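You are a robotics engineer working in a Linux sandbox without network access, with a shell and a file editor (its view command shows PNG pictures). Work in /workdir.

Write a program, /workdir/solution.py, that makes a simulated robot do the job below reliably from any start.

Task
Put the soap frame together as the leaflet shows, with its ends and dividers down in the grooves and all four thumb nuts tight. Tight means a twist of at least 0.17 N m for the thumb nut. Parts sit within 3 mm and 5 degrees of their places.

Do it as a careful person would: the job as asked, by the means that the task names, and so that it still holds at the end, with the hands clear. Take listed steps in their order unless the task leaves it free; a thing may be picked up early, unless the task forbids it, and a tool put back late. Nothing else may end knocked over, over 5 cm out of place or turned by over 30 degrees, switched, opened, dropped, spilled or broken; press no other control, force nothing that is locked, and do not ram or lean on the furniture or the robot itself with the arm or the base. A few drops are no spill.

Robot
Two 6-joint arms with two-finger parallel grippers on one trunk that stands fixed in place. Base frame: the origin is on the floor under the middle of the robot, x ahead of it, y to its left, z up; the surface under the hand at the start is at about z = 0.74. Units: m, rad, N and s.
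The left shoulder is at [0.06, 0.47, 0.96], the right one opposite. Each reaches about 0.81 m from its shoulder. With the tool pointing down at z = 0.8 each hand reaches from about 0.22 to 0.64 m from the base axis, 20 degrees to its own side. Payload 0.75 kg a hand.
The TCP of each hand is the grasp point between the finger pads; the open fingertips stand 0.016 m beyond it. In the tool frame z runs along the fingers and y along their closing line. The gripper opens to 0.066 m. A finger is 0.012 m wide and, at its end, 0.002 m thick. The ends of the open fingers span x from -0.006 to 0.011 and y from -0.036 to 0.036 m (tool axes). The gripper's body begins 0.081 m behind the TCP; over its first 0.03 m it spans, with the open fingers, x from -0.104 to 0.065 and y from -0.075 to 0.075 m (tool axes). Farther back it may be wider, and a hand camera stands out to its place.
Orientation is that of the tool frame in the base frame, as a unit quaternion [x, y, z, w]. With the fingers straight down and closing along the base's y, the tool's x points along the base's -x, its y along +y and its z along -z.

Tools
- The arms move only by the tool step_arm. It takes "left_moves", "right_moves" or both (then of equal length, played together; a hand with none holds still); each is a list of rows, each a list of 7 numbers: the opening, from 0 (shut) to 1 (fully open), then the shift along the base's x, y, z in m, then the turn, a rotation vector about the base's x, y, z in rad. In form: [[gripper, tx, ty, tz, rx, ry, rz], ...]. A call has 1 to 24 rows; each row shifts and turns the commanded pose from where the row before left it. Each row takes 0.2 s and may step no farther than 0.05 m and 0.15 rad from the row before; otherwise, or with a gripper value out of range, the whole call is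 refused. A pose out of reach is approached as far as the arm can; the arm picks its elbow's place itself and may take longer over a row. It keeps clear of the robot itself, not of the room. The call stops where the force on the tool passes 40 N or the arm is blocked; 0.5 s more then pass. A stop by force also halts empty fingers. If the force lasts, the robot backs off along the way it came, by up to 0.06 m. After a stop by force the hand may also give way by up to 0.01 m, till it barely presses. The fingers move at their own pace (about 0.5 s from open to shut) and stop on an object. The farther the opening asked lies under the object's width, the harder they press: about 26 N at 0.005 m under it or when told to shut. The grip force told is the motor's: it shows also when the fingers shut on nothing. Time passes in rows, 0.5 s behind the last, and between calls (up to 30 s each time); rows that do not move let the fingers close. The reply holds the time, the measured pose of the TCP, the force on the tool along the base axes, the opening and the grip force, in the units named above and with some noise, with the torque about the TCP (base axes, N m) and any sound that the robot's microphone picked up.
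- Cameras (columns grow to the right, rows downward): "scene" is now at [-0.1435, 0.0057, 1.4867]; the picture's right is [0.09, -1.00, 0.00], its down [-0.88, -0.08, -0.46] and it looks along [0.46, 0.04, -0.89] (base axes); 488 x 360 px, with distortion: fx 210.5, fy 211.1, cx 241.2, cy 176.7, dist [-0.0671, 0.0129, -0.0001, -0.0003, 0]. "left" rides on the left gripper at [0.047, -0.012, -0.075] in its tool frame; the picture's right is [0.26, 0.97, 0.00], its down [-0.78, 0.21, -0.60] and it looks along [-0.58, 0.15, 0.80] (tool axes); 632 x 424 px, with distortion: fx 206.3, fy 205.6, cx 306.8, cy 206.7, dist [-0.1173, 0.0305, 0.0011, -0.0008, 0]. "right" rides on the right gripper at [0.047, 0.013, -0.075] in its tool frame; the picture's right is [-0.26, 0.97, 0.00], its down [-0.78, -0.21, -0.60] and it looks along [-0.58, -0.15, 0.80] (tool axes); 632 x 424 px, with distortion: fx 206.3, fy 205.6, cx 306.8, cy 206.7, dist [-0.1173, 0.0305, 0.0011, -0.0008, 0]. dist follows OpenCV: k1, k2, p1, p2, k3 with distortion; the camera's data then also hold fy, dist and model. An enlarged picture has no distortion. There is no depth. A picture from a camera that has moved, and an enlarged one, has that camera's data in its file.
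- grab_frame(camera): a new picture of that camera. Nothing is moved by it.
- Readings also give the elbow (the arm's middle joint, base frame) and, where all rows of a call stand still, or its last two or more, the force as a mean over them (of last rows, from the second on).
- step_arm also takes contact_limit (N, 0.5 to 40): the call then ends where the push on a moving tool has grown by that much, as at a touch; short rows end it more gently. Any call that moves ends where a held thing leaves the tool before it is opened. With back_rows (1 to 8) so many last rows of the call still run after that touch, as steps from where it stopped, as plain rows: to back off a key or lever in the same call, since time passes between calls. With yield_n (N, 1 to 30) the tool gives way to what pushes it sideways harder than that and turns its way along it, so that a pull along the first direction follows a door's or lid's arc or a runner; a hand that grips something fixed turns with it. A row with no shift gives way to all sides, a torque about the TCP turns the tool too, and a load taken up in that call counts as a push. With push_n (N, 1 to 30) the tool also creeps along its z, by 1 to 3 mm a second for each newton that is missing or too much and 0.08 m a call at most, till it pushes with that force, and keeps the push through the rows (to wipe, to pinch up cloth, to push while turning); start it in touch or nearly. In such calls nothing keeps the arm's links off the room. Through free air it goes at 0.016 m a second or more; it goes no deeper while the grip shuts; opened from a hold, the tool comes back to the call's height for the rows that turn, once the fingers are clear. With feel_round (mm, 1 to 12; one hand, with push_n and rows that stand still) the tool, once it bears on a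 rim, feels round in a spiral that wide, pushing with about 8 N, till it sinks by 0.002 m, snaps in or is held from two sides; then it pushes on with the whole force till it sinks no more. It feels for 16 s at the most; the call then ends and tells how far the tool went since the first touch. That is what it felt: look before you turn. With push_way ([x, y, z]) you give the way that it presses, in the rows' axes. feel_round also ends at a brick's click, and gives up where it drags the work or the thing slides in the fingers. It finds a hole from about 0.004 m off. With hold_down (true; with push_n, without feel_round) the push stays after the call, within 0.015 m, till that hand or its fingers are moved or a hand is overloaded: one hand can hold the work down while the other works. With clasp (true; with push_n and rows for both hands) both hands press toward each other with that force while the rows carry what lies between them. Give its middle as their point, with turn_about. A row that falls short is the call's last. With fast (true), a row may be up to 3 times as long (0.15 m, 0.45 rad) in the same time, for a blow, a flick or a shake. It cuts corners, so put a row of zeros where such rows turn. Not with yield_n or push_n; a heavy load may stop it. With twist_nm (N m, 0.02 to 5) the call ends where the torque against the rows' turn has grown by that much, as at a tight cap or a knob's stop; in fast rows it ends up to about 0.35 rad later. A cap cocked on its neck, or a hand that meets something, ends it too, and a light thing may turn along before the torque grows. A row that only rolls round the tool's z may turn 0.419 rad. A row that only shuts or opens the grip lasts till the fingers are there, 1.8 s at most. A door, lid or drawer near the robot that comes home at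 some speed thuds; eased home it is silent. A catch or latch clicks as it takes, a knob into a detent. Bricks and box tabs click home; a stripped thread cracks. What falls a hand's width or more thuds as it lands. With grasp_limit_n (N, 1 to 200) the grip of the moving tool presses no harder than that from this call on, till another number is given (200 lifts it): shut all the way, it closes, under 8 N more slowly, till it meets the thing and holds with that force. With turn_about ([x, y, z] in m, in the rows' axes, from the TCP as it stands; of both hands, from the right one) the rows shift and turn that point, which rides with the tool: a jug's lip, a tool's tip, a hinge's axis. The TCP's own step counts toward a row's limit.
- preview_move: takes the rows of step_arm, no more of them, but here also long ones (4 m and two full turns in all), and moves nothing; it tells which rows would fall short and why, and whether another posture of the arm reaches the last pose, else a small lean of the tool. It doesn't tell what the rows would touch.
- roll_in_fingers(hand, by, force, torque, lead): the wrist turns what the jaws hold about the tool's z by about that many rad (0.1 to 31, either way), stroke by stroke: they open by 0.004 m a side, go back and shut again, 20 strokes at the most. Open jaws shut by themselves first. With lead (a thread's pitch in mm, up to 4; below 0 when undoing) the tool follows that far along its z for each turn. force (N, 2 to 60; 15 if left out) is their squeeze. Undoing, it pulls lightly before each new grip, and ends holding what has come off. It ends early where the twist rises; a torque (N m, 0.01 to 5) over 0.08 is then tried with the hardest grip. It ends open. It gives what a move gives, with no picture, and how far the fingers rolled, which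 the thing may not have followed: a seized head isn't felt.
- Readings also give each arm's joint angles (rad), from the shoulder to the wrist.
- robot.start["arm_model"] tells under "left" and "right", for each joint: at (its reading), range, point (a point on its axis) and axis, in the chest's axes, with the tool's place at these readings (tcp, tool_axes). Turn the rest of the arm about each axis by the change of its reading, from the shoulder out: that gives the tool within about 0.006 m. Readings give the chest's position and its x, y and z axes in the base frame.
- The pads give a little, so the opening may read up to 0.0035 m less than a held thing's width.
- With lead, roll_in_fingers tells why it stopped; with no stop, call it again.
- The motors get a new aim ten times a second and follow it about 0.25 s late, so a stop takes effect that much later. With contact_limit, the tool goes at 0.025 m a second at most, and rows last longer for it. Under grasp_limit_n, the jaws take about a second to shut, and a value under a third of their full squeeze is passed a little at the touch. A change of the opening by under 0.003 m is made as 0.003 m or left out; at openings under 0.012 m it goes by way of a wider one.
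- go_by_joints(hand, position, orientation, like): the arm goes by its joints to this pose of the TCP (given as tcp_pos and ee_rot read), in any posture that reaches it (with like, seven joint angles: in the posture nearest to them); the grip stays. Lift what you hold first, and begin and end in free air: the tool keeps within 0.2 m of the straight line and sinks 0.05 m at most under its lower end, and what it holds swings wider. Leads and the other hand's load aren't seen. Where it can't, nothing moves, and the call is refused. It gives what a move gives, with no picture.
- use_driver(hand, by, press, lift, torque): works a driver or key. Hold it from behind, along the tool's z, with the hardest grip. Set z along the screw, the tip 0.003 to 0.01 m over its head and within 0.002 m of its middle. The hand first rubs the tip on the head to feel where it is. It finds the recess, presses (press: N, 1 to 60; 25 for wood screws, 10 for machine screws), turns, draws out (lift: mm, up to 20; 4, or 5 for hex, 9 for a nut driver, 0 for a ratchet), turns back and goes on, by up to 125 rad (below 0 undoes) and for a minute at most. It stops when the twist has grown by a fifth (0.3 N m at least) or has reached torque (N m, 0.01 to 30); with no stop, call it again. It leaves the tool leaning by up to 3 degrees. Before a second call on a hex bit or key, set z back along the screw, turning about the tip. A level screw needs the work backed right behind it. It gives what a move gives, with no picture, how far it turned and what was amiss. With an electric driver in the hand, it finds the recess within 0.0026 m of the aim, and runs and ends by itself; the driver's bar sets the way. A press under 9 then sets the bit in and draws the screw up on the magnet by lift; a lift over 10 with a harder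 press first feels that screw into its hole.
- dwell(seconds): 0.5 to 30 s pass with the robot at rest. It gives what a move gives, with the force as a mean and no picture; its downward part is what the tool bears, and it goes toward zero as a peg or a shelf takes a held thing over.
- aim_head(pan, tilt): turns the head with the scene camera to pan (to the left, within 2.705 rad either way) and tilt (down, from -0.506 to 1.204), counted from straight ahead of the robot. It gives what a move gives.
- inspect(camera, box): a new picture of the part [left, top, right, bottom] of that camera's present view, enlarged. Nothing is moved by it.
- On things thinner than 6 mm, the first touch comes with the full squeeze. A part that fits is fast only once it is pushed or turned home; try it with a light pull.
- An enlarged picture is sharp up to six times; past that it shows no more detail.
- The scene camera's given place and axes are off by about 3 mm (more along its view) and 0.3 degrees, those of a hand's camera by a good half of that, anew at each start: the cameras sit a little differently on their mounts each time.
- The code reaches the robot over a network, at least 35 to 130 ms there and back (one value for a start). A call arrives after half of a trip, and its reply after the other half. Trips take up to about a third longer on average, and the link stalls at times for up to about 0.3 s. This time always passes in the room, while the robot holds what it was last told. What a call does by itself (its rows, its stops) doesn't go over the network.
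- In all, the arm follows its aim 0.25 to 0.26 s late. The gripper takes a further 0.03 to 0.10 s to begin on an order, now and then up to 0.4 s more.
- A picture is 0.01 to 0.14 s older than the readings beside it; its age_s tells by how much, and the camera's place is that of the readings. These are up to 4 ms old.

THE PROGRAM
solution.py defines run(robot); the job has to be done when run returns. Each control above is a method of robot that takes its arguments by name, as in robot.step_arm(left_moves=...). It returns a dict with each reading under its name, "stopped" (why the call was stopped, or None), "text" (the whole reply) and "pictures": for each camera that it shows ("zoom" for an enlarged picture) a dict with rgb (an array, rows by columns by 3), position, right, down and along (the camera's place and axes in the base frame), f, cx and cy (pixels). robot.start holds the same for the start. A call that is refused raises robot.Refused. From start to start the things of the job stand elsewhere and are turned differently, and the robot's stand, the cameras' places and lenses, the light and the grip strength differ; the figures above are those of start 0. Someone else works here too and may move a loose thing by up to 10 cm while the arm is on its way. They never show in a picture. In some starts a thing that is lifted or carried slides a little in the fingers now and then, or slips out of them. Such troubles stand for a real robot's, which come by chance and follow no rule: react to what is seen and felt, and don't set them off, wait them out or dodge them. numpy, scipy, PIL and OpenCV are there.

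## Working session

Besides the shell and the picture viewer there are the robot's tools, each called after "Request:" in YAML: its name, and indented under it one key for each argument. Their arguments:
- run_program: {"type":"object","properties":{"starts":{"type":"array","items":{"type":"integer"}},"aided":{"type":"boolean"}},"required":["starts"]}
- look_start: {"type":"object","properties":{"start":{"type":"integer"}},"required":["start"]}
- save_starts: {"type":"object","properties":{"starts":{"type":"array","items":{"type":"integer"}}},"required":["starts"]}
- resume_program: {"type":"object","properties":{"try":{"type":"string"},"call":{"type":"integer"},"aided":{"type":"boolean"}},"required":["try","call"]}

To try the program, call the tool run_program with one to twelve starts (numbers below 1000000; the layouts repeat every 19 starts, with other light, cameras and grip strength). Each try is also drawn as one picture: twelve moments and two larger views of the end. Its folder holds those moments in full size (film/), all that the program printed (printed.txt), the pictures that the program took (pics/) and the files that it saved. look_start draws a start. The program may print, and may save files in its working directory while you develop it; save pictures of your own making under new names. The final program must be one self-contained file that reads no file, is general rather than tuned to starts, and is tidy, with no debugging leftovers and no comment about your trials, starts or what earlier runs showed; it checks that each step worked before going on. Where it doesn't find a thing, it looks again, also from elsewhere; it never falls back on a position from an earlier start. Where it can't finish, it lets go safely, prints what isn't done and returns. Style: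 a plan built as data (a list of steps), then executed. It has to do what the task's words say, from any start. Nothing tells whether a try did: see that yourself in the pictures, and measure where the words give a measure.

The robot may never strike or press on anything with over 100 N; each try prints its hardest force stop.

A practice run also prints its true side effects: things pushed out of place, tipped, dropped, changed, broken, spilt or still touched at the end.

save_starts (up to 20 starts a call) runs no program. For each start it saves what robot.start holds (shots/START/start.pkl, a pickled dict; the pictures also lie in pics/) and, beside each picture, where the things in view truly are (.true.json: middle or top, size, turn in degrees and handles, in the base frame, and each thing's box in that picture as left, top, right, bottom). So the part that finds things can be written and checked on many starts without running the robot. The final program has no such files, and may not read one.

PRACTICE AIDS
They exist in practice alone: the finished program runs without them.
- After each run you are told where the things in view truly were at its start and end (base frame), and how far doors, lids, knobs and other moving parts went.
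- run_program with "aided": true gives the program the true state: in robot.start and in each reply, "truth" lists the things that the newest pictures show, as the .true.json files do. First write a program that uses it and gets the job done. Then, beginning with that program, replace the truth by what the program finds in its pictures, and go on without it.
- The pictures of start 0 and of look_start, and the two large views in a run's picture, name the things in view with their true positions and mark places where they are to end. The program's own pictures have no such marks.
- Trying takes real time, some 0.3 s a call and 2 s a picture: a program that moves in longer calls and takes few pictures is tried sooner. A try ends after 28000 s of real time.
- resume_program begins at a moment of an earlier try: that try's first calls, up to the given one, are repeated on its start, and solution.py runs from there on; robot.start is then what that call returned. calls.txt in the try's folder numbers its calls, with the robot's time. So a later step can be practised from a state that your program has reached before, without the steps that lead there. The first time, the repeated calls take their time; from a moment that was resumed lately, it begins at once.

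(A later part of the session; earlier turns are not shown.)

View /tmp/lk/948.jpg

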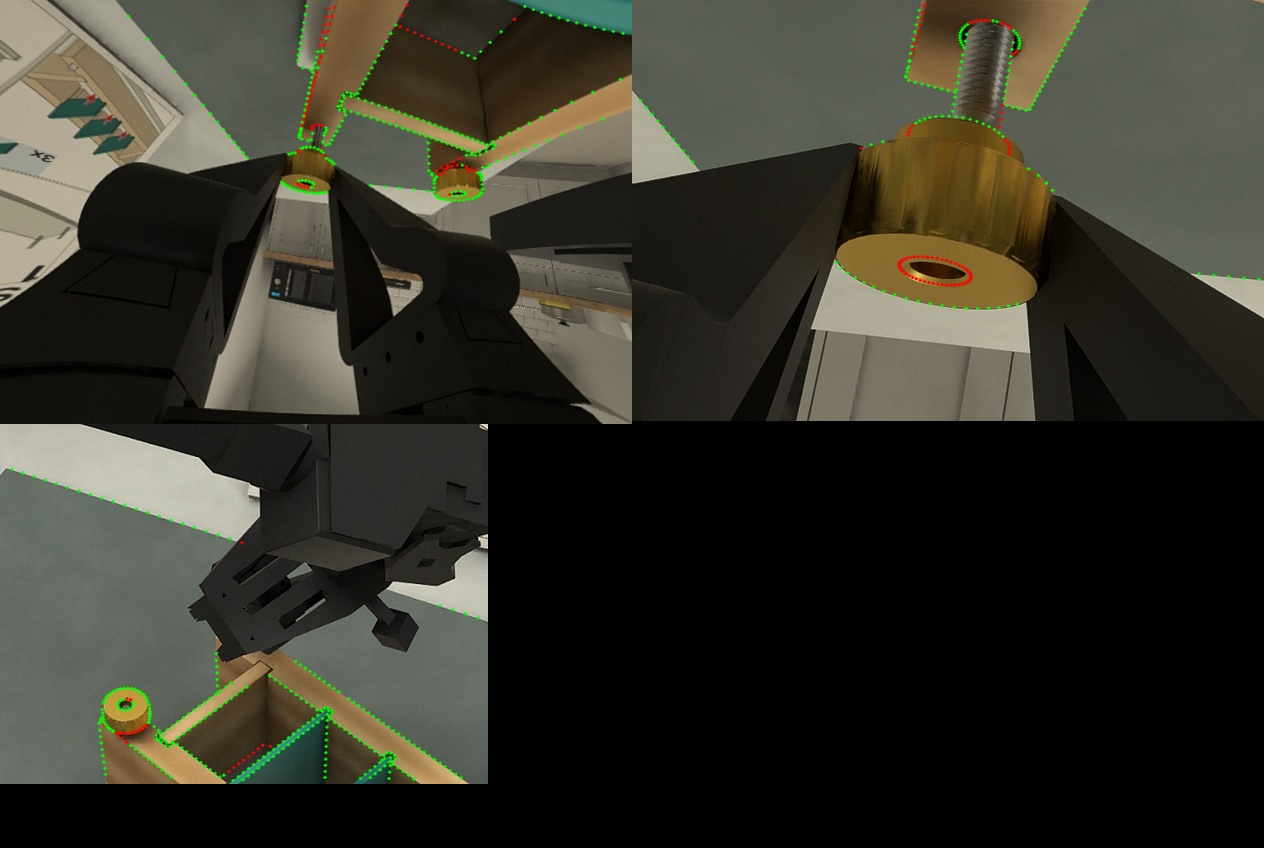

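```bash
cd /workdir && wc -l src/*.py dev/devtools.py && cat src/a_*.py src/b_*.py
```

```text
  104 src/a_geom.py
  279 src/b_kit.py
  219 src/c_vision.py
  102 src/d_find.py
  266 src/e_arm.py
   48 src/f_link.py
  103 src/g_scene.py
  242 src/h_routes.py
  170 src/i_bench.py
  152 src/j_fitter.py
   58 src/k_nuts.py
  102 src/y_plan.py
   89 dev/devtools.py
 1934 total
"""Assemble the soap frame: two sides, two ends, three dividers, four thumb nuts.

The arms are soft and their readings are some degrees off, so every part and both
hands are located by fitting edge models of the kit to the camera pictures.  The
job itself is the list PLAN at the end of this file.
"""
import collections
import functools
import itertools

import cv2
import numpy as np
from scipy.spatial import ConvexHull
from scipy.spatial.transform import Rotation
from scipy.stats.qmc import Halton

# ---------------------------------------------------------------- rigid motions

MM = 0.001
DEG = np.pi / 180
X, Y, Z = np.eye(3)
HALF_TURN = np.diag([-1.0, -1.0, 1.0, 1.0])
norm = np.linalg.norm


def unit(v):
    return v / norm(v, axis=-1, keepdims=True)


def wrap(angle, period=2 * np.pi):
    return (angle + period / 2) % period - period / 2


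def rot(vector):
    return cv2.Rodrigues(np.asarray(vector, float))[0]


def rotvec(matrix):
    return Rotation.from_matrix(matrix).as_rotvec()


def pose(position=(0, 0, 0), rotation=None):
    t = np.eye(4)
    t[:3, 3] = position
    if rotation is not None:
        t[:3, :3] = rotation
    return t


def level(position, yaw):
    return pose(position, rot(Z * yaw))


def yaw_of(t):
    return np.arctan2(t[1, 0], t[0, 0])


def lean_of(t):
    return np.arccos(np.clip(abs(t[2, 2]), 0, 1))


def inv(t):
    return pose(-t[:3, :3].T @ t[:3, 3], t[:3, :3].T)


def carry(t, points):
    return np.asarray(points, float) @ t[:3, :3].T + t[:3, 3]


def shifted(t, shift):
    return pose(shift) @ t


def nudged(t, step):
    """The pose moved by a shift and a turn that are given in its own axes."""
    return t @ pose(step[:3], rot(step[3:]))


def offset(a, b):
    """The step for which nudged(a, step) is b."""
    d = inv(a) @ b
    return np.r_[d[:3, 3], rotvec(d[:3, :3])]


def gap(a, b):
    """Shift and turn from pose a to pose b, in the base's axes."""
    return np.r_[b[:3, 3] - a[:3, 3], rotvec(b[:3, :3] @ a[:3, :3].T)]


def spread(shift, turn):
    """Six standard deviations, from millimetres and degrees."""
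    return np.r_[np.ones(3) * shift * MM, np.ones(3) * turn * DEG]


def sliding(at, shift, turn):
    """The spread of a thing at this pose that can only slide and turn on a level surface."""
    return (spread([shift, shift, 0], [0, 0, turn]).reshape(2, 3) @ at[:3, :3] ** 2).ravel()


def turned(t, vector, about):
    """The pose turned about a point; vector and point are in the base frame."""
    return pose(about, rot(vector)) @ shifted(t, -np.asarray(about, float))


# ---------------------------------------------------------------- the kit

TABLE_Z = 0.740
BOARD = np.array([0.84, 0.34, 0.009])
BOARD_Z = TABLE_Z + BOARD[2]
BASE, BASE_ROUNDING = np.array([0.27, 0.13, 0.02]), 0.002
STUD_X, STUD_Y, STUD_R, SHANK_TOP, STUD_TOP = 0.117, 0.044, 0.003, 0.076, 0.093
SIDE_LENGTH, SIDE_THICK, WALL = 0.26, 0.018, 0.06
HOLE_R, GROOVE_DEPTH, GROOVE_PLAY = 0.0038, 0.005, 0.0016
PLATE_WIDTH, PLATE_ROUNDING = 0.078, 0.001
THICK = {"side": SIDE_THICK, "end": 0.009, "divider": 0.004, "nut": 0.024}
GROOVES = {"end": (-0.094, 0.094), "divider": (-0.046, 0.0, 0.046)}
RACK = [(kind, 0.185 + 0.046 * i, -0.08) for i, kind in enumerate(["end"] * 2 + ["divider"] * 3)]
RAIL = np.array([0.006, 0.06, 0.014])
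LEAFLET, LEAFLET_SLOPE = np.array([0.42, 0.193, 0.265]), 60 * DEG
FULL_OPENING, PAD = 0.066, np.array([0.0035, 0, 0.008])
NUT_R, KNURL_R, NUT_TOP, COLLAR_R, COLLAR_TOP, BORE_R = 0.01185, 0.0126, 0.016, 0.006, 0.006, 0.0041
THREAD_START, PITCH = 0.0062, 0.001

# Each material's kind of tint, and its usual colour on faces that look up and on the others.
ANY, DARK, LIGHT, WOOD, TEAL, BRASS = range(6)
COLOURS = {
    "table": (LIGHT, (185, 188, 185), (185, 188, 185)),
    "board": (DARK, (92, 106, 104), (75, 65, 48)),
    "white": (LIGHT, (215, 215, 210), (120, 121, 115)),
    "wood": (WOOD, (208, 168, 115), (120, 92, 52)),
    "rail": (WOOD, (130, 105, 72), (70, 56, 36)),
    "teal": (TEAL, (58, 170, 162), (22, 85, 78)),
    "brass": (BRASS, (200, 170, 70), (105, 85, 28)),
    "steel": (ANY, (170, 170, 168), (135, 135, 132)),
    "hole": (ANY, (50, 35, 18), (50, 35, 18)),
    "paper": (ANY, (200, 200, 198), (200, 200, 198)),
    "ink": (ANY, (110, 110, 108), (110, 110, 108)),
    "finger": (ANY, (35, 35, 35), (35, 35, 35)),
    "robot": (ANY, (35, 35, 35), (35, 35, 35)),
}
MATERIALS = list(COLOURS)
TINTS = np.array([tint for tint, *_ in COLOURS.values()])
PALETTE = np.array([colours for _, *colours in COLOURS.values()], float).reshape(-1, 3)


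class Shape:
    """Convex solids, the main one first, which hide and colour things, and the edges to look for."""

    def __init__(self):
        self.solids, self.edges, self.rings, self.rods, self.fillets = [], [], [], [], []
        self.corners, self.wire = np.zeros((2, 0, 3))

    def solid(self, material, points):
        hull = ConvexHull(np.array(points, float))
        points, planes = hull.points[hull.vertices], np.unique(hull.equations.round(7), axis=0)
        middle = (points.min(0) + points.max(0)) / 2
        self.solids.append((planes, middle, norm(points - middle, axis=1).max(), MATERIALS.index(material)))
        if len(self.solids) == 1:
            cloud = middle + (Halton(3, seed=0).random(100) - 0.5) * np.ptp(points, axis=0)
            self.bulk, self.tint = cloud[(cloud @ planes[:, :3].T + planes[:, 3]).max(1) < 0], COLOURS[material][0]
        self.corners = np.vstack([self.corners, points])
        self.low, self.high = self.corners.min(0), self.corners.max(0)
        self.middle, self.radius = (self.low + self.high) / 2, norm(self.high - self.low) / 2
        wire = [self.wire]
        for face, plane, neighbours in zip(hull.simplices, hull.equations, hull.neighbors):
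            for k in np.flatnonzero(hull.equations[neighbours, :3] @ plane[:3] < 0.999):
                a, b = hull.points[np.delete(face, k)]
                wire.append(np.linspace(a, b, min(int(norm(b - a) / 0.005) + 2, 50)))
        wire = np.vstack(wire)
        self.wire = wire[np.unique((wire / 0.002).round(), axis=0, return_index=True)[1]]
        return self

    def distance(self, points, most):
        """How near the points come, at least; `most` if they all stay farther off."""
        points = points[((points > self.low - most) & (points < self.high + most)).all(1)]
        for planes, *_ in self.solids if len(points) else ():
            most = min(most, (planes[:, :3] @ points.T + planes[:, 3:]).max(0).min())
        return most

    def box(self, material, low, high):
        return self.solid(material, list(itertools.product(*zip(low, high))))

    def outline(self, polygon, low, high):
        for a, b in zip(polygon, polygon[1:] + polygon[:1]):
            self.edges += [((*a, low), (*b, low)), ((*a, high), (*b, high)), ((*a, low), (*a, high))]
        return self

    def block(self, material, low, high):
        polygon = [(low[0], low[1]), (high[0], low[1]), (high[0], high[1]), (low[0], high[1])]
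        return self.box(material, low, high).outline(polygon, low[2], high[2])

    def rounded_block(self, material, low, high, radius):
        core = np.array(list(itertools.product(*zip(low + radius, high - radius))))
        fan = [rot(axis * k * np.pi / 6) @ np.roll(axis, 1) for axis in (X, Y, Z) for k in range(12)]
        for a, b in itertools.combinations(core, 2):
            if np.count_nonzero(a != b) == 1:
                self.fillets.append((a, b, radius, unit(np.sign(a - (low + high) / 2) * (a == b))))
        return self.solid(material, [corner + radius * way for corner in core for way in fan])

    def lathed(self, material, x, y, profile):
        """A solid round a vertical axis; its profile is a list of heights and radii."""
        angles = np.arange(24) * np.pi / 12
        return self.solid(material, [(x + r * np.cos(a), y + r * np.sin(a), z) for a in angles for z, r in profile])

    def cylinder(self, material, x, y, radius, low, high, rings=(), flanks=True):
        self.rings += [(x, y, z, radius) for z in rings]
        if flanks:
            self.rods.append((x, y, low, high, radius))
        return self.lathed(material, x, y, [(low, radius), (high, radius)])

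    def samples(self, eye, pitch):
        """For each edge: points on it, `pitch` radians apart as seen from eye, and their tangents."""
        segments = list(self.edges)
        for x, y, low, high, radius in self.rods:
            across = radius * unit(np.array([eye[1] - y, x - eye[0]]))
            for dx, dy in (across, -across):
                segments.append(((x + dx, y + dy, low), (x + dx, y + dy, high)))
        for a, b, radius, crease in self.fillets:
            grazing = unit(np.cross(b - a, eye - a))
            cosine = grazing @ crease
            out = radius * (grazing * np.sign(cosine) if abs(cosine) > 0.7 else crease)
            segments.append((a + out, b + out))
        for a, b in np.array(segments, float).reshape(-1, 2, 3):
            nearest = a + (b - a) * np.clip((eye - a) @ (b - a) / norm(b - a) ** 2, 0, 1)
            pitches = norm(np.cross(b - a, nearest - eye)) / norm(nearest - eye) ** 2 / pitch
            n = int(min(pitches + 1.5, 3 * pitches, 200))
            yield a + np.outer((np.arange(n) + 0.5) / max(n, 1), b - a), np.tile(unit(b - a), (n, 1))
        for x, y, z, radius in self.rings:
            n = int(np.clip(12 * radius / norm(eye - (x, y, z)) / pitch, 6, 48))
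            angles = np.arange(n) * 2 * np.pi / n
            out = np.c_[np.cos(angles), np.sin(angles), np.zeros(n)]
            yield (x, y, z) + radius * out, np.cross(Z, out)


def rack_shape():
    shape = Shape()
    for kind, x, y in RACK:
        for sign in (-1, 1):
            foot = np.array([x + sign * (THICK[kind] + GROOVE_PLAY + RAIL[0]) / 2, y, 0])
            shape.block("rail", foot - RAIL * (0.5, 0.5, 0), foot + RAIL * (0.5, 0.5, 1))
    return shape


def base_shape():
    shape = Shape().rounded_block("white", BASE * (-0.5, -0.5, 0), BASE * (0.5, 0.5, 1), BASE_ROUNDING)
    for x, y in itertools.product((-STUD_X, STUD_X), (-STUD_Y, STUD_Y)):
        shape.cylinder("steel", x, y, STUD_R, BASE[2], STUD_TOP)
    return shape


def side_shape():
    """Its length lies along x and its grooves open toward +y."""
    x, y = SIDE_LENGTH / 2, SIDE_THICK / 2
    floor = y - GROOVE_DEPTH
    cuts = sorted(middle + sign * (THICK[kind] + GROOVE_PLAY) / 2
                  for kind in GROOVES for middle in GROOVES[kind] for sign in (-1, 1))
    shape = Shape().box("wood", (-x, -y, 0), (x, floor, WALL))
    for a, b in np.reshape([-x, *cuts, x], (-1, 2)):
        shape.box("wood", (a, floor, 0), (b, y, WALL))
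    polygon = [(x, y), (x, -y), (-x, -y), (-x, y)]
    for a, b in np.reshape(cuts, (-1, 2)):
        polygon += [(a, y), (a, floor), (b, floor), (b, y)]
    for hole in (-STUD_X, STUD_X):
        shape.cylinder("hole", hole, 0, HOLE_R, -2e-5, WALL + 2e-5, rings=(0, WALL), flanks=False)
    return shape.outline(polygon, 0, WALL)


def plate_shape(kind, material):
    """Its width lies along x and its thickness along y."""
    size = np.array([PLATE_WIDTH, THICK[kind], WALL])
    return Shape().rounded_block(material, size * (-0.5, -0.5, 0), size * (0.5, 0.5, 1), PLATE_ROUNDING)


def nut_shape():
    low, high = COLLAR_TOP + KNURL_R - NUT_R, NUT_TOP - KNURL_R + NUT_R
    shape = Shape().lathed("brass", 0, 0, [(COLLAR_TOP, NUT_R), (low, KNURL_R), (high, KNURL_R), (NUT_TOP, NUT_R)])
    shape.rings += [(0, 0, low, KNURL_R), (0, 0, NUT_TOP, NUT_R)]
    shape.rods.append((0, 0, low, high, KNURL_R))
    shape.cylinder("brass", 0, 0, COLLAR_R, 0, COLLAR_TOP, rings=(0,))
    return shape.cylinder("hole", 0, 0, BORE_R, -2e-5, NUT_TOP + 2e-5, rings=(0, NUT_TOP), flanks=False)


def leaflet_shape():
    """It stands like a roof with its ridge along x; the face toward -y is ruled into panels."""
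    x, y, z = LEAFLET * (0.5, 0.5, 1)
    gable = (-y, 0), (y, 0), (z / np.tan(LEAFLET_SLOPE) - y, z)
    shape = Shape().solid("paper", [(end, *point) for end in (-x, x) for point in gable])
    face = pose((0, -y, 0), rot(X * LEAFLET_SLOPE))
    columns, rows = np.linspace(-0.201, 0.201, 5), np.linspace(0.011, 0.275, 3)
    lines = [((u, rows[0], 0), (u, rows[-1], 0), X) for u in columns]
    for a, b, across in np.array(lines + [((columns[0], v, 0), (columns[-1], v, 0), Y) for v in rows]):
        borders = [carry(face, (a + side * across, b + side * across)) for side in (-2 * MM, 2 * MM)]
        shape.solid("ink", np.vstack([np.vstack(borders) + lift * Z for lift in (0, MM / 2)])).edges += borders
    return shape


def trunk_shape():
    """The deck and the pedestals that the arms stand on."""
    shape = Shape().box("robot", (-0.2, -0.66, 0.79), (0.193, 0.66, 0.825))
    for y in (-0.47, 0.47):
        shape.cylinder("robot", 0.06, y, 0.11, 0.82, 0.845).cylinder("robot", 0.06, y, 0.075, 0.82, 1.0)
    return shape


def finger_points(sections, width, sign):
    return [(x * MM, sign * (width / 2 + y * MM), z * MM) for z, xs, ys in sections for x in xs for y in ys]


def fingertip_shape():
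    """The ends of the open fingers, with the edges that their own camera sees."""
    shape = Shape()
    for sign in (-1, 1):
        p = finger_points([FINGERTIP, (-6, (-8.6, 13.3), (1.7, 10.5))], FULL_OPENING, sign)
        shape.solid("finger", p).edges += [(p[4], p[0]), (p[0], p[2]), (p[2], p[3]), (p[3], p[7])]
    return shape


@functools.lru_cache(maxsize=None)
def gripper_shape(millimetres, margin=0.0):
    """Fingers, rail, both cameras and wrist of a gripper at this opening, in the tool's axes."""
    shape = Shape()
    for sign, sections in itertools.product((-1, 1), FINGER):
        shape.solid("robot", finger_points(sections, millimetres * MM, sign))
    for low, high in GRIPPER_BOXES * MM:
        shape.box("robot", low - margin, high + margin)
    return shape


# In millimetres and the tool's axes; a finger's cross-section is its z, x span and y span.
FINGERTIP = (16, (-1.2, 8.8), (-0.2, 1.4))
FINGER = [[FINGERTIP, (-45, (-22, 22), (4, 27))],
          [(-35, (-18, 22), (4, 24)), (-50, (-27, 31), (4, 27)), (-73, (-19, 22), (4, 27))]]
GRIPPER_BOXES = np.array([[(-25, -75, -101), (30, 75, -73)], [(30, -25, -94), (65, 25, -68)],
                          [(-113, -23, -137), (-20, 23, -93)], [(-36, -36, -225), (36, 36, -101)]])
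SHAPES = {"board": Shape().block("board", BOARD * (-0.5, -0.5, -1), BOARD * (0.5, 0.5, 0)),
          "rack": rack_shape(), "base": base_shape(), "side": side_shape(), "nut": nut_shape(),
          "end": plate_shape("end", "wood"), "divider": plate_shape("divider", "teal"),
          "leaflet": leaflet_shape(), "trunk": trunk_shape(), "fingertips": fingertip_shape(),
          "table": Shape().box("table", (0, -0.7, TABLE_Z - 0.2), (1.0, 0.9, TABLE_Z)),
          "limb": Shape().box("robot", (-0.03, -0.03, -0.03), (0.03, 0.03, 0.33))}


def clearance(shape, at, bodies, most=0.03):
    """The least gap between a shape at this pose and the bodies; `most` if it is wider."""
    middle, wire = carry(at, shape.middle), carry(at, shape.wire)
    for body in bodies:
        other, there = body.shape, body.pose
        if norm(carry(there, other.middle) - middle) < shape.radius + other.radius + most:
            most = other.distance(carry(inv(there), wire), most)
            most = shape.distance(carry(inv(at) @ there, other.wire), most)
    return most


class Body:
    """Something with a pose, given in its parent's axes or else in the base frame.  A part
    that sits in the frame also has a home, the middle of its play there."""

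    def __init__(self, kind, local=None, parent=None):
        self.kind, self.shape, self.parent = kind, SHAPES.get(kind), parent
        self.local = np.eye(4) if local is None else local
        self.home = None

    @property
    def pose(self):
        return self.local if self.parent is None else self.parent.pose @ self.local

    @pose.setter
    def pose(self, value):
        self.local = value if self.parent is None else inv(self.parent.pose) @ value

    @property
    def place(self):
        return self.pose[:3, 3]

    def attach(self, parent):
        now = self.pose
        self.parent = parent
        self.pose = now

    def rides_on(self, other):
        return self is other or (self.parent is not None and self.parent.rides_on(other))
```

```bash
cd /workdir && cat src/c_*.py
```

```text
# ---------------------------------------------------------------- fitting models to pictures

def camera_pose(picture):
    axes = np.c_[picture["right"], picture["down"], picture["along"]]
    return pose(picture["position"], Rotation.from_matrix(axes).as_matrix())


class View:
    """A picture and the camera (a Body) that took it."""

    def __init__(self, picture, camera):
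        self.camera = camera
        self.rgb = np.asarray(picture["rgb"], np.float32)
        self.size = np.array(self.rgb.shape[1::-1])
        self.focal = np.array([picture["f"], picture.get("fy", picture["f"])])
        self.centre = np.array([picture["cx"], picture["cy"]])
        self.dist = np.array(picture.get("dist", np.zeros(5)), float)

    def project(self, points):
        p = carry(inv(self.camera.pose), points)
        x, y = np.moveaxis(p[..., :2] / np.maximum(p[..., 2:], 1e-4), -1, 0)
        k1, k2, p1, p2, k3 = self.dist
        r2 = x * x + y * y
        gain = 1 + r2 * (k1 + r2 * (k2 + r2 * k3))
        bent = np.stack([x * gain + 2 * p1 * x * y + p2 * (r2 + 2 * x * x),
                         y * gain + 2 * p2 * x * y + p1 * (r2 + 2 * y * y)], -1)
        return bent * self.focal + self.centre

    def rays(self, pixels):
        flat = (np.asarray(pixels, float).reshape(-1, 1, 2) - self.centre) / self.focal
        if self.dist.any():
            stop = (cv2.TERM_CRITERIA_COUNT, 20, 0)
            flat = cv2.undistortPointsIter(flat, np.eye(3), self.dist, None, None, stop)
        return unit(np.c_[flat[:, 0], np.ones(len(flat))]) @ self.camera.pose[:3, :3].T

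    def on_plane(self, pixels, z):
        rays, eye = self.rays(pixels), self.camera.place
        return eye + rays * ((z - eye[2]) / np.minimum(rays[:, 2:], -1e-3))

    def shows(self, pixels, border=3):
        return ((pixels > border) & (pixels < self.size - 1 - border)).all(-1)

    def colours(self, pixels):
        """Colours at an array of rows by columns of pixel positions."""
        return cv2.remap(self.rgb, pixels.astype(np.float32), None, cv2.INTER_LINEAR,
                         borderMode=cv2.BORDER_REPLICATE)


def cast(eye, rays, bodies):
    """Distance to what each ray meets first, and that surface's row in PALETTE."""
    depth, label = np.full(len(rays), 9.0), np.zeros(len(rays), int)
    for body in bodies:
        at = body.pose
        start, ways = carry(inv(at), eye), rays @ at[:3, :3]
        for planes, middle, radius, material in body.shape.solids:
            to = middle - start
            near = np.flatnonzero(to @ to - (ways @ to) ** 2 < radius ** 2)
            if not len(near):
                continue
            slope = ways[near] @ planes[:, :3].T + 1e-12
            t = -(planes[:, :3] @ start + planes[:, 3]) / slope
            entries = np.where(slope < 0, t, -9.0)
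            entry = entries.max(1)
            hit = (entry > 0) & (entry < np.where(slope > 0, t, 9.0).min(1)) & (entry < depth[near])
            upward = planes[entries[hit].argmax(1), :3] @ at[2, :3] > 0.7
            depth[near[hit]] = entry[hit]
            label[near[hit]] = 2 * material + ~upward
    return depth, label


def contrast_filters():
    """For each pair of surfaces, the colour weights that read 1 on a step between them."""
    filters = np.zeros((len(PALETTE), len(PALETTE), 3))
    for (i, a), (j, b) in itertools.permutations(enumerate(PALETTE), 2):
        scatter = 0.03 * (np.outer(a, a) + np.outer(b, b)) + 400 * np.eye(3)
        weights = np.linalg.solve(scatter, b - a)
        if weights @ (b - a) > 0.7:
            filters[i, j] = weights / (weights @ (b - a))
    return filters


FILTERS = contrast_filters()
ROBOT = MATERIALS.index("robot")


class Edges:
    """The visible edge points of some bodies in one view, and steps in colour near them.

    The points of one edge err together, by as much as their body is `rough`, so each is worth
    the less the longer and nearer that edge is.
    """

    def __init__(self, view, bodies, scenery, pitch, rough):
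        self.view, self.bodies = view, bodies
        eye = view.camera.place
        points, tangents, names = [], [], []
        for i, body in enumerate(bodies):
            at, sparse = body.pose, body.kind in ("board", "rack")
            for p, t in body.shape.samples(carry(inv(at), eye), pitch / view.focal[0] * (1 + sparse)):
                points.append(carry(at, p))
                tangents.append(t @ at[:3, :3].T)
                names.append((i, len(names)))
        self.points = np.vstack(points)
        self.owner, self.edge = np.repeat(names, [len(p) for p in points], axis=0).T
        self.pixels = view.project(self.points)
        along = view.project(self.points + 1e-5 * np.vstack(tangents)) - self.pixels + 1e-12
        self.normals = unit(along)[:, ::-1] * (1, -1)
        self.filters = np.zeros_like(self.points)
        self.keep(view.shows(self.pixels))
        if not len(self.points):
            return
        rays = view.rays([self.pixels + k * self.normals for k in (-1.2, 0, 1.2)])
        depth, label = (a.reshape(3, -1) for a in cast(eye, rays, scenery))
        self.filters = FILTERS[label[0], label[2]]
        unhidden = depth[1] > norm(self.points - eye, axis=1) - 1.5 * MM
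        self.keep(unhidden & self.filters.any(1) & (label // 2 != ROBOT).all(0))
        self.blur = np.take(rough, self.owner) * view.focal[0] / norm(self.points - eye, axis=1)
        self.worth = 1 / (0.5 + np.bincount(self.edge)[self.edge] / 2 * (0.1 + self.blur ** 2))

    def keep(self, chosen):
        for name in ("points", "owner", "edge", "pixels", "normals", "filters"):
            setattr(self, name, getattr(self, name)[chosen])

    def jacobian(self, frames):
        """How far each point goes across its edge, in pixels, when the frames are nudged."""
        slopes = [self.view.project(self.points + 1e-5 * axis) - self.pixels for axis in (X, Y, Z)]
        pull = np.einsum("anp,np->na", slopes, self.normals) / 1e-5
        blocks = []
        for frame in frames:
            sign = np.array([int(b.rides_on(frame)) for b in self.bodies]) - self.view.camera.rides_on(frame)
            at = frame.pose
            lever = np.cross(self.points - at[:3, 3], pull)
            blocks.append(sign[self.owner, None] * np.c_[pull @ at[:3, :3], lever @ at[:3, :3]])
        return np.hstack(blocks)

    def search(self, reach, count=4):
        """Offsets and weights of the best few steps within `reach` pixels of each point."""
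        half = int(reach.max()) + 3
        steps = np.arange(-half, half + 1)
        line = self.pixels[:, None] + steps[:, None] * self.normals[:, None]
        along = self.normals[:, None, ::-1] * (1, -1)
        profile = sum(self.view.colours(line + k * along) for k in (-1, 0, 1)) / 3
        change = profile[:, 2:] - profile[:, :-2]
        response = np.einsum("nsc,nc->ns", change, self.filters)
        response = cv2.GaussianBlur(response, (5, 1), 0.8)
        before, here, after = response[:, :-2], response[:, 1:-1], response[:, 2:]
        at = steps[2:-2] + 0.5 * (after - before) / np.maximum(2 * here - before - after, 1e-6)
        peak = (here > before) & (here >= after) & (abs(at) <= reach[:, None])
        strength = np.where(peak, np.clip((here - 0.05) / 0.25, 0, 1) + 0.01 * here * (here > 0.05), 0)
        best = np.argsort(-strength, axis=1)[:, :count]
        return np.take_along_axis(at * peak, best, 1), np.take_along_axis(strength, best, 1)


def best_step(jac, offsets, weights, worth, blur, home, starts, span):
    """The step, in standard deviations, that lays most points on steps in colour."""
    n = jac.shape[1]
    x = span * np.random.default_rng(0).normal(size=(starts, n)) * (np.arange(starts) > 0)[:, None]
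    width = span * norm(jac, axis=1)
    for share in ((0.5, 0.35, 0.25, 0.17, 0.11, 0.07, 0.04, 0.02) if starts > 1 else ()) + (0, 0, 0, 0):
        var = (share * width) ** 2 + blur ** 2 + 1.0
        miss = offsets - (x @ jac.T)[:, :, None]
        p = weights * np.exp(-0.5 * miss ** 2 / var[:, None])
        total = p.sum(2)
        trust = worth * total / (total + 0.1) * (blur ** 2 + 1.0) / var
        aim = (p * offsets).sum(2) / (total + 1e-12)
        weighted = trust[:, None, :] * jac.T
        info = weighted @ jac + np.eye(n)
        x = np.linalg.solve(info, weighted @ aim[:, :, None] + home[:, None])[:, :, 0]
    best = np.argmax(np.log(total + 0.1) @ worth - 0.5 * ((x - home) ** 2).sum(1))
    return x[best], info[best]


class Fit:
    """Moves the frames in `loose`, each within its standard deviations, till the edges of
    `bodies` lie on those in the views.  All of `scenery` may hide them."""

    def __init__(self, views, bodies, scenery, loose, wide=True):
        frames = list(loose)
        scale = np.concatenate([loose[f] for f in frames]) + 1e-9
        self.before = {f: f.local for f in frames}
        self.tally = {body: np.zeros(2) for body in bodies}
        self.doubt = dict(loose)
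        self.sets = []  # DEV
        rough = [(0.12 if body in loose or body.parent and body.parent.kind == "pads" else 0.3 if any(map(body.rides_on, loose)) else 0.7) * MM for body in bodies]
        rounds = [(1.0, 16, 12), (0.25, 6, 9)] if wide else [(1.0, 2, 9)]
        for share, starts, pitch in rounds + [(0, 1, 7)]:
            sets = [e for e in (Edges(v, bodies, scenery, pitch, rough) for v in views) if len(e.points)]
            if not sets:
                return
            jacs = [e.jacobian(frames) * scale for e in sets]
            found = [e.search(np.clip(2.5 * share * norm(j, axis=1), 0, 90) + 3) for e, j in zip(sets, jacs)]
            jac, (offsets, weights) = np.vstack(jacs), map(np.vstack, zip(*found))
            home = np.concatenate([offset(f.local, self.before[f] if f.home is None else f.home) for f in frames])
            home = np.where(scale > 1e-8, home / scale, 0)
            worth, blur, owner = np.hstack([(e.worth, e.blur, e.owner) for e in sets])
            step, info = best_step(jac, offsets, weights, worth, blur, home, starts, share)
            for frame, part in zip(frames, (step * scale).reshape(-1, 6)):
                frame.local = nudged(frame.local, part)
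        matched = ((abs(offsets - (jac @ step)[:, None]) < 1.4 + blur[:, None]) & (weights > 0.1)).any(1)
        for i, body in enumerate(bodies):
            self.tally[body] = np.array([matched & (owner == i), owner == i]) @ worth
        self.doubt = dict(zip(frames, (np.sqrt(np.diag(np.linalg.inv(info))) * scale).reshape(-1, 6)))
        self.sets, self.matched, self.last = sets, matched, (jac, offsets, weights, step)  # DEV

    def matches(self, *bodies):
        return sum(self.tally[b][0] for b in bodies or self.tally)

    def count(self, *bodies):
        return sum(self.tally[b][1] for b in bodies or self.tally)

    def share(self, *bodies):
        """The part of these bodies' visible edges that the pictures bear out."""
        return self.matches(*bodies) / max(self.count(*bodies), 1)

    def undo(self):
        for frame, local in self.before.items():
            frame.local = local
```

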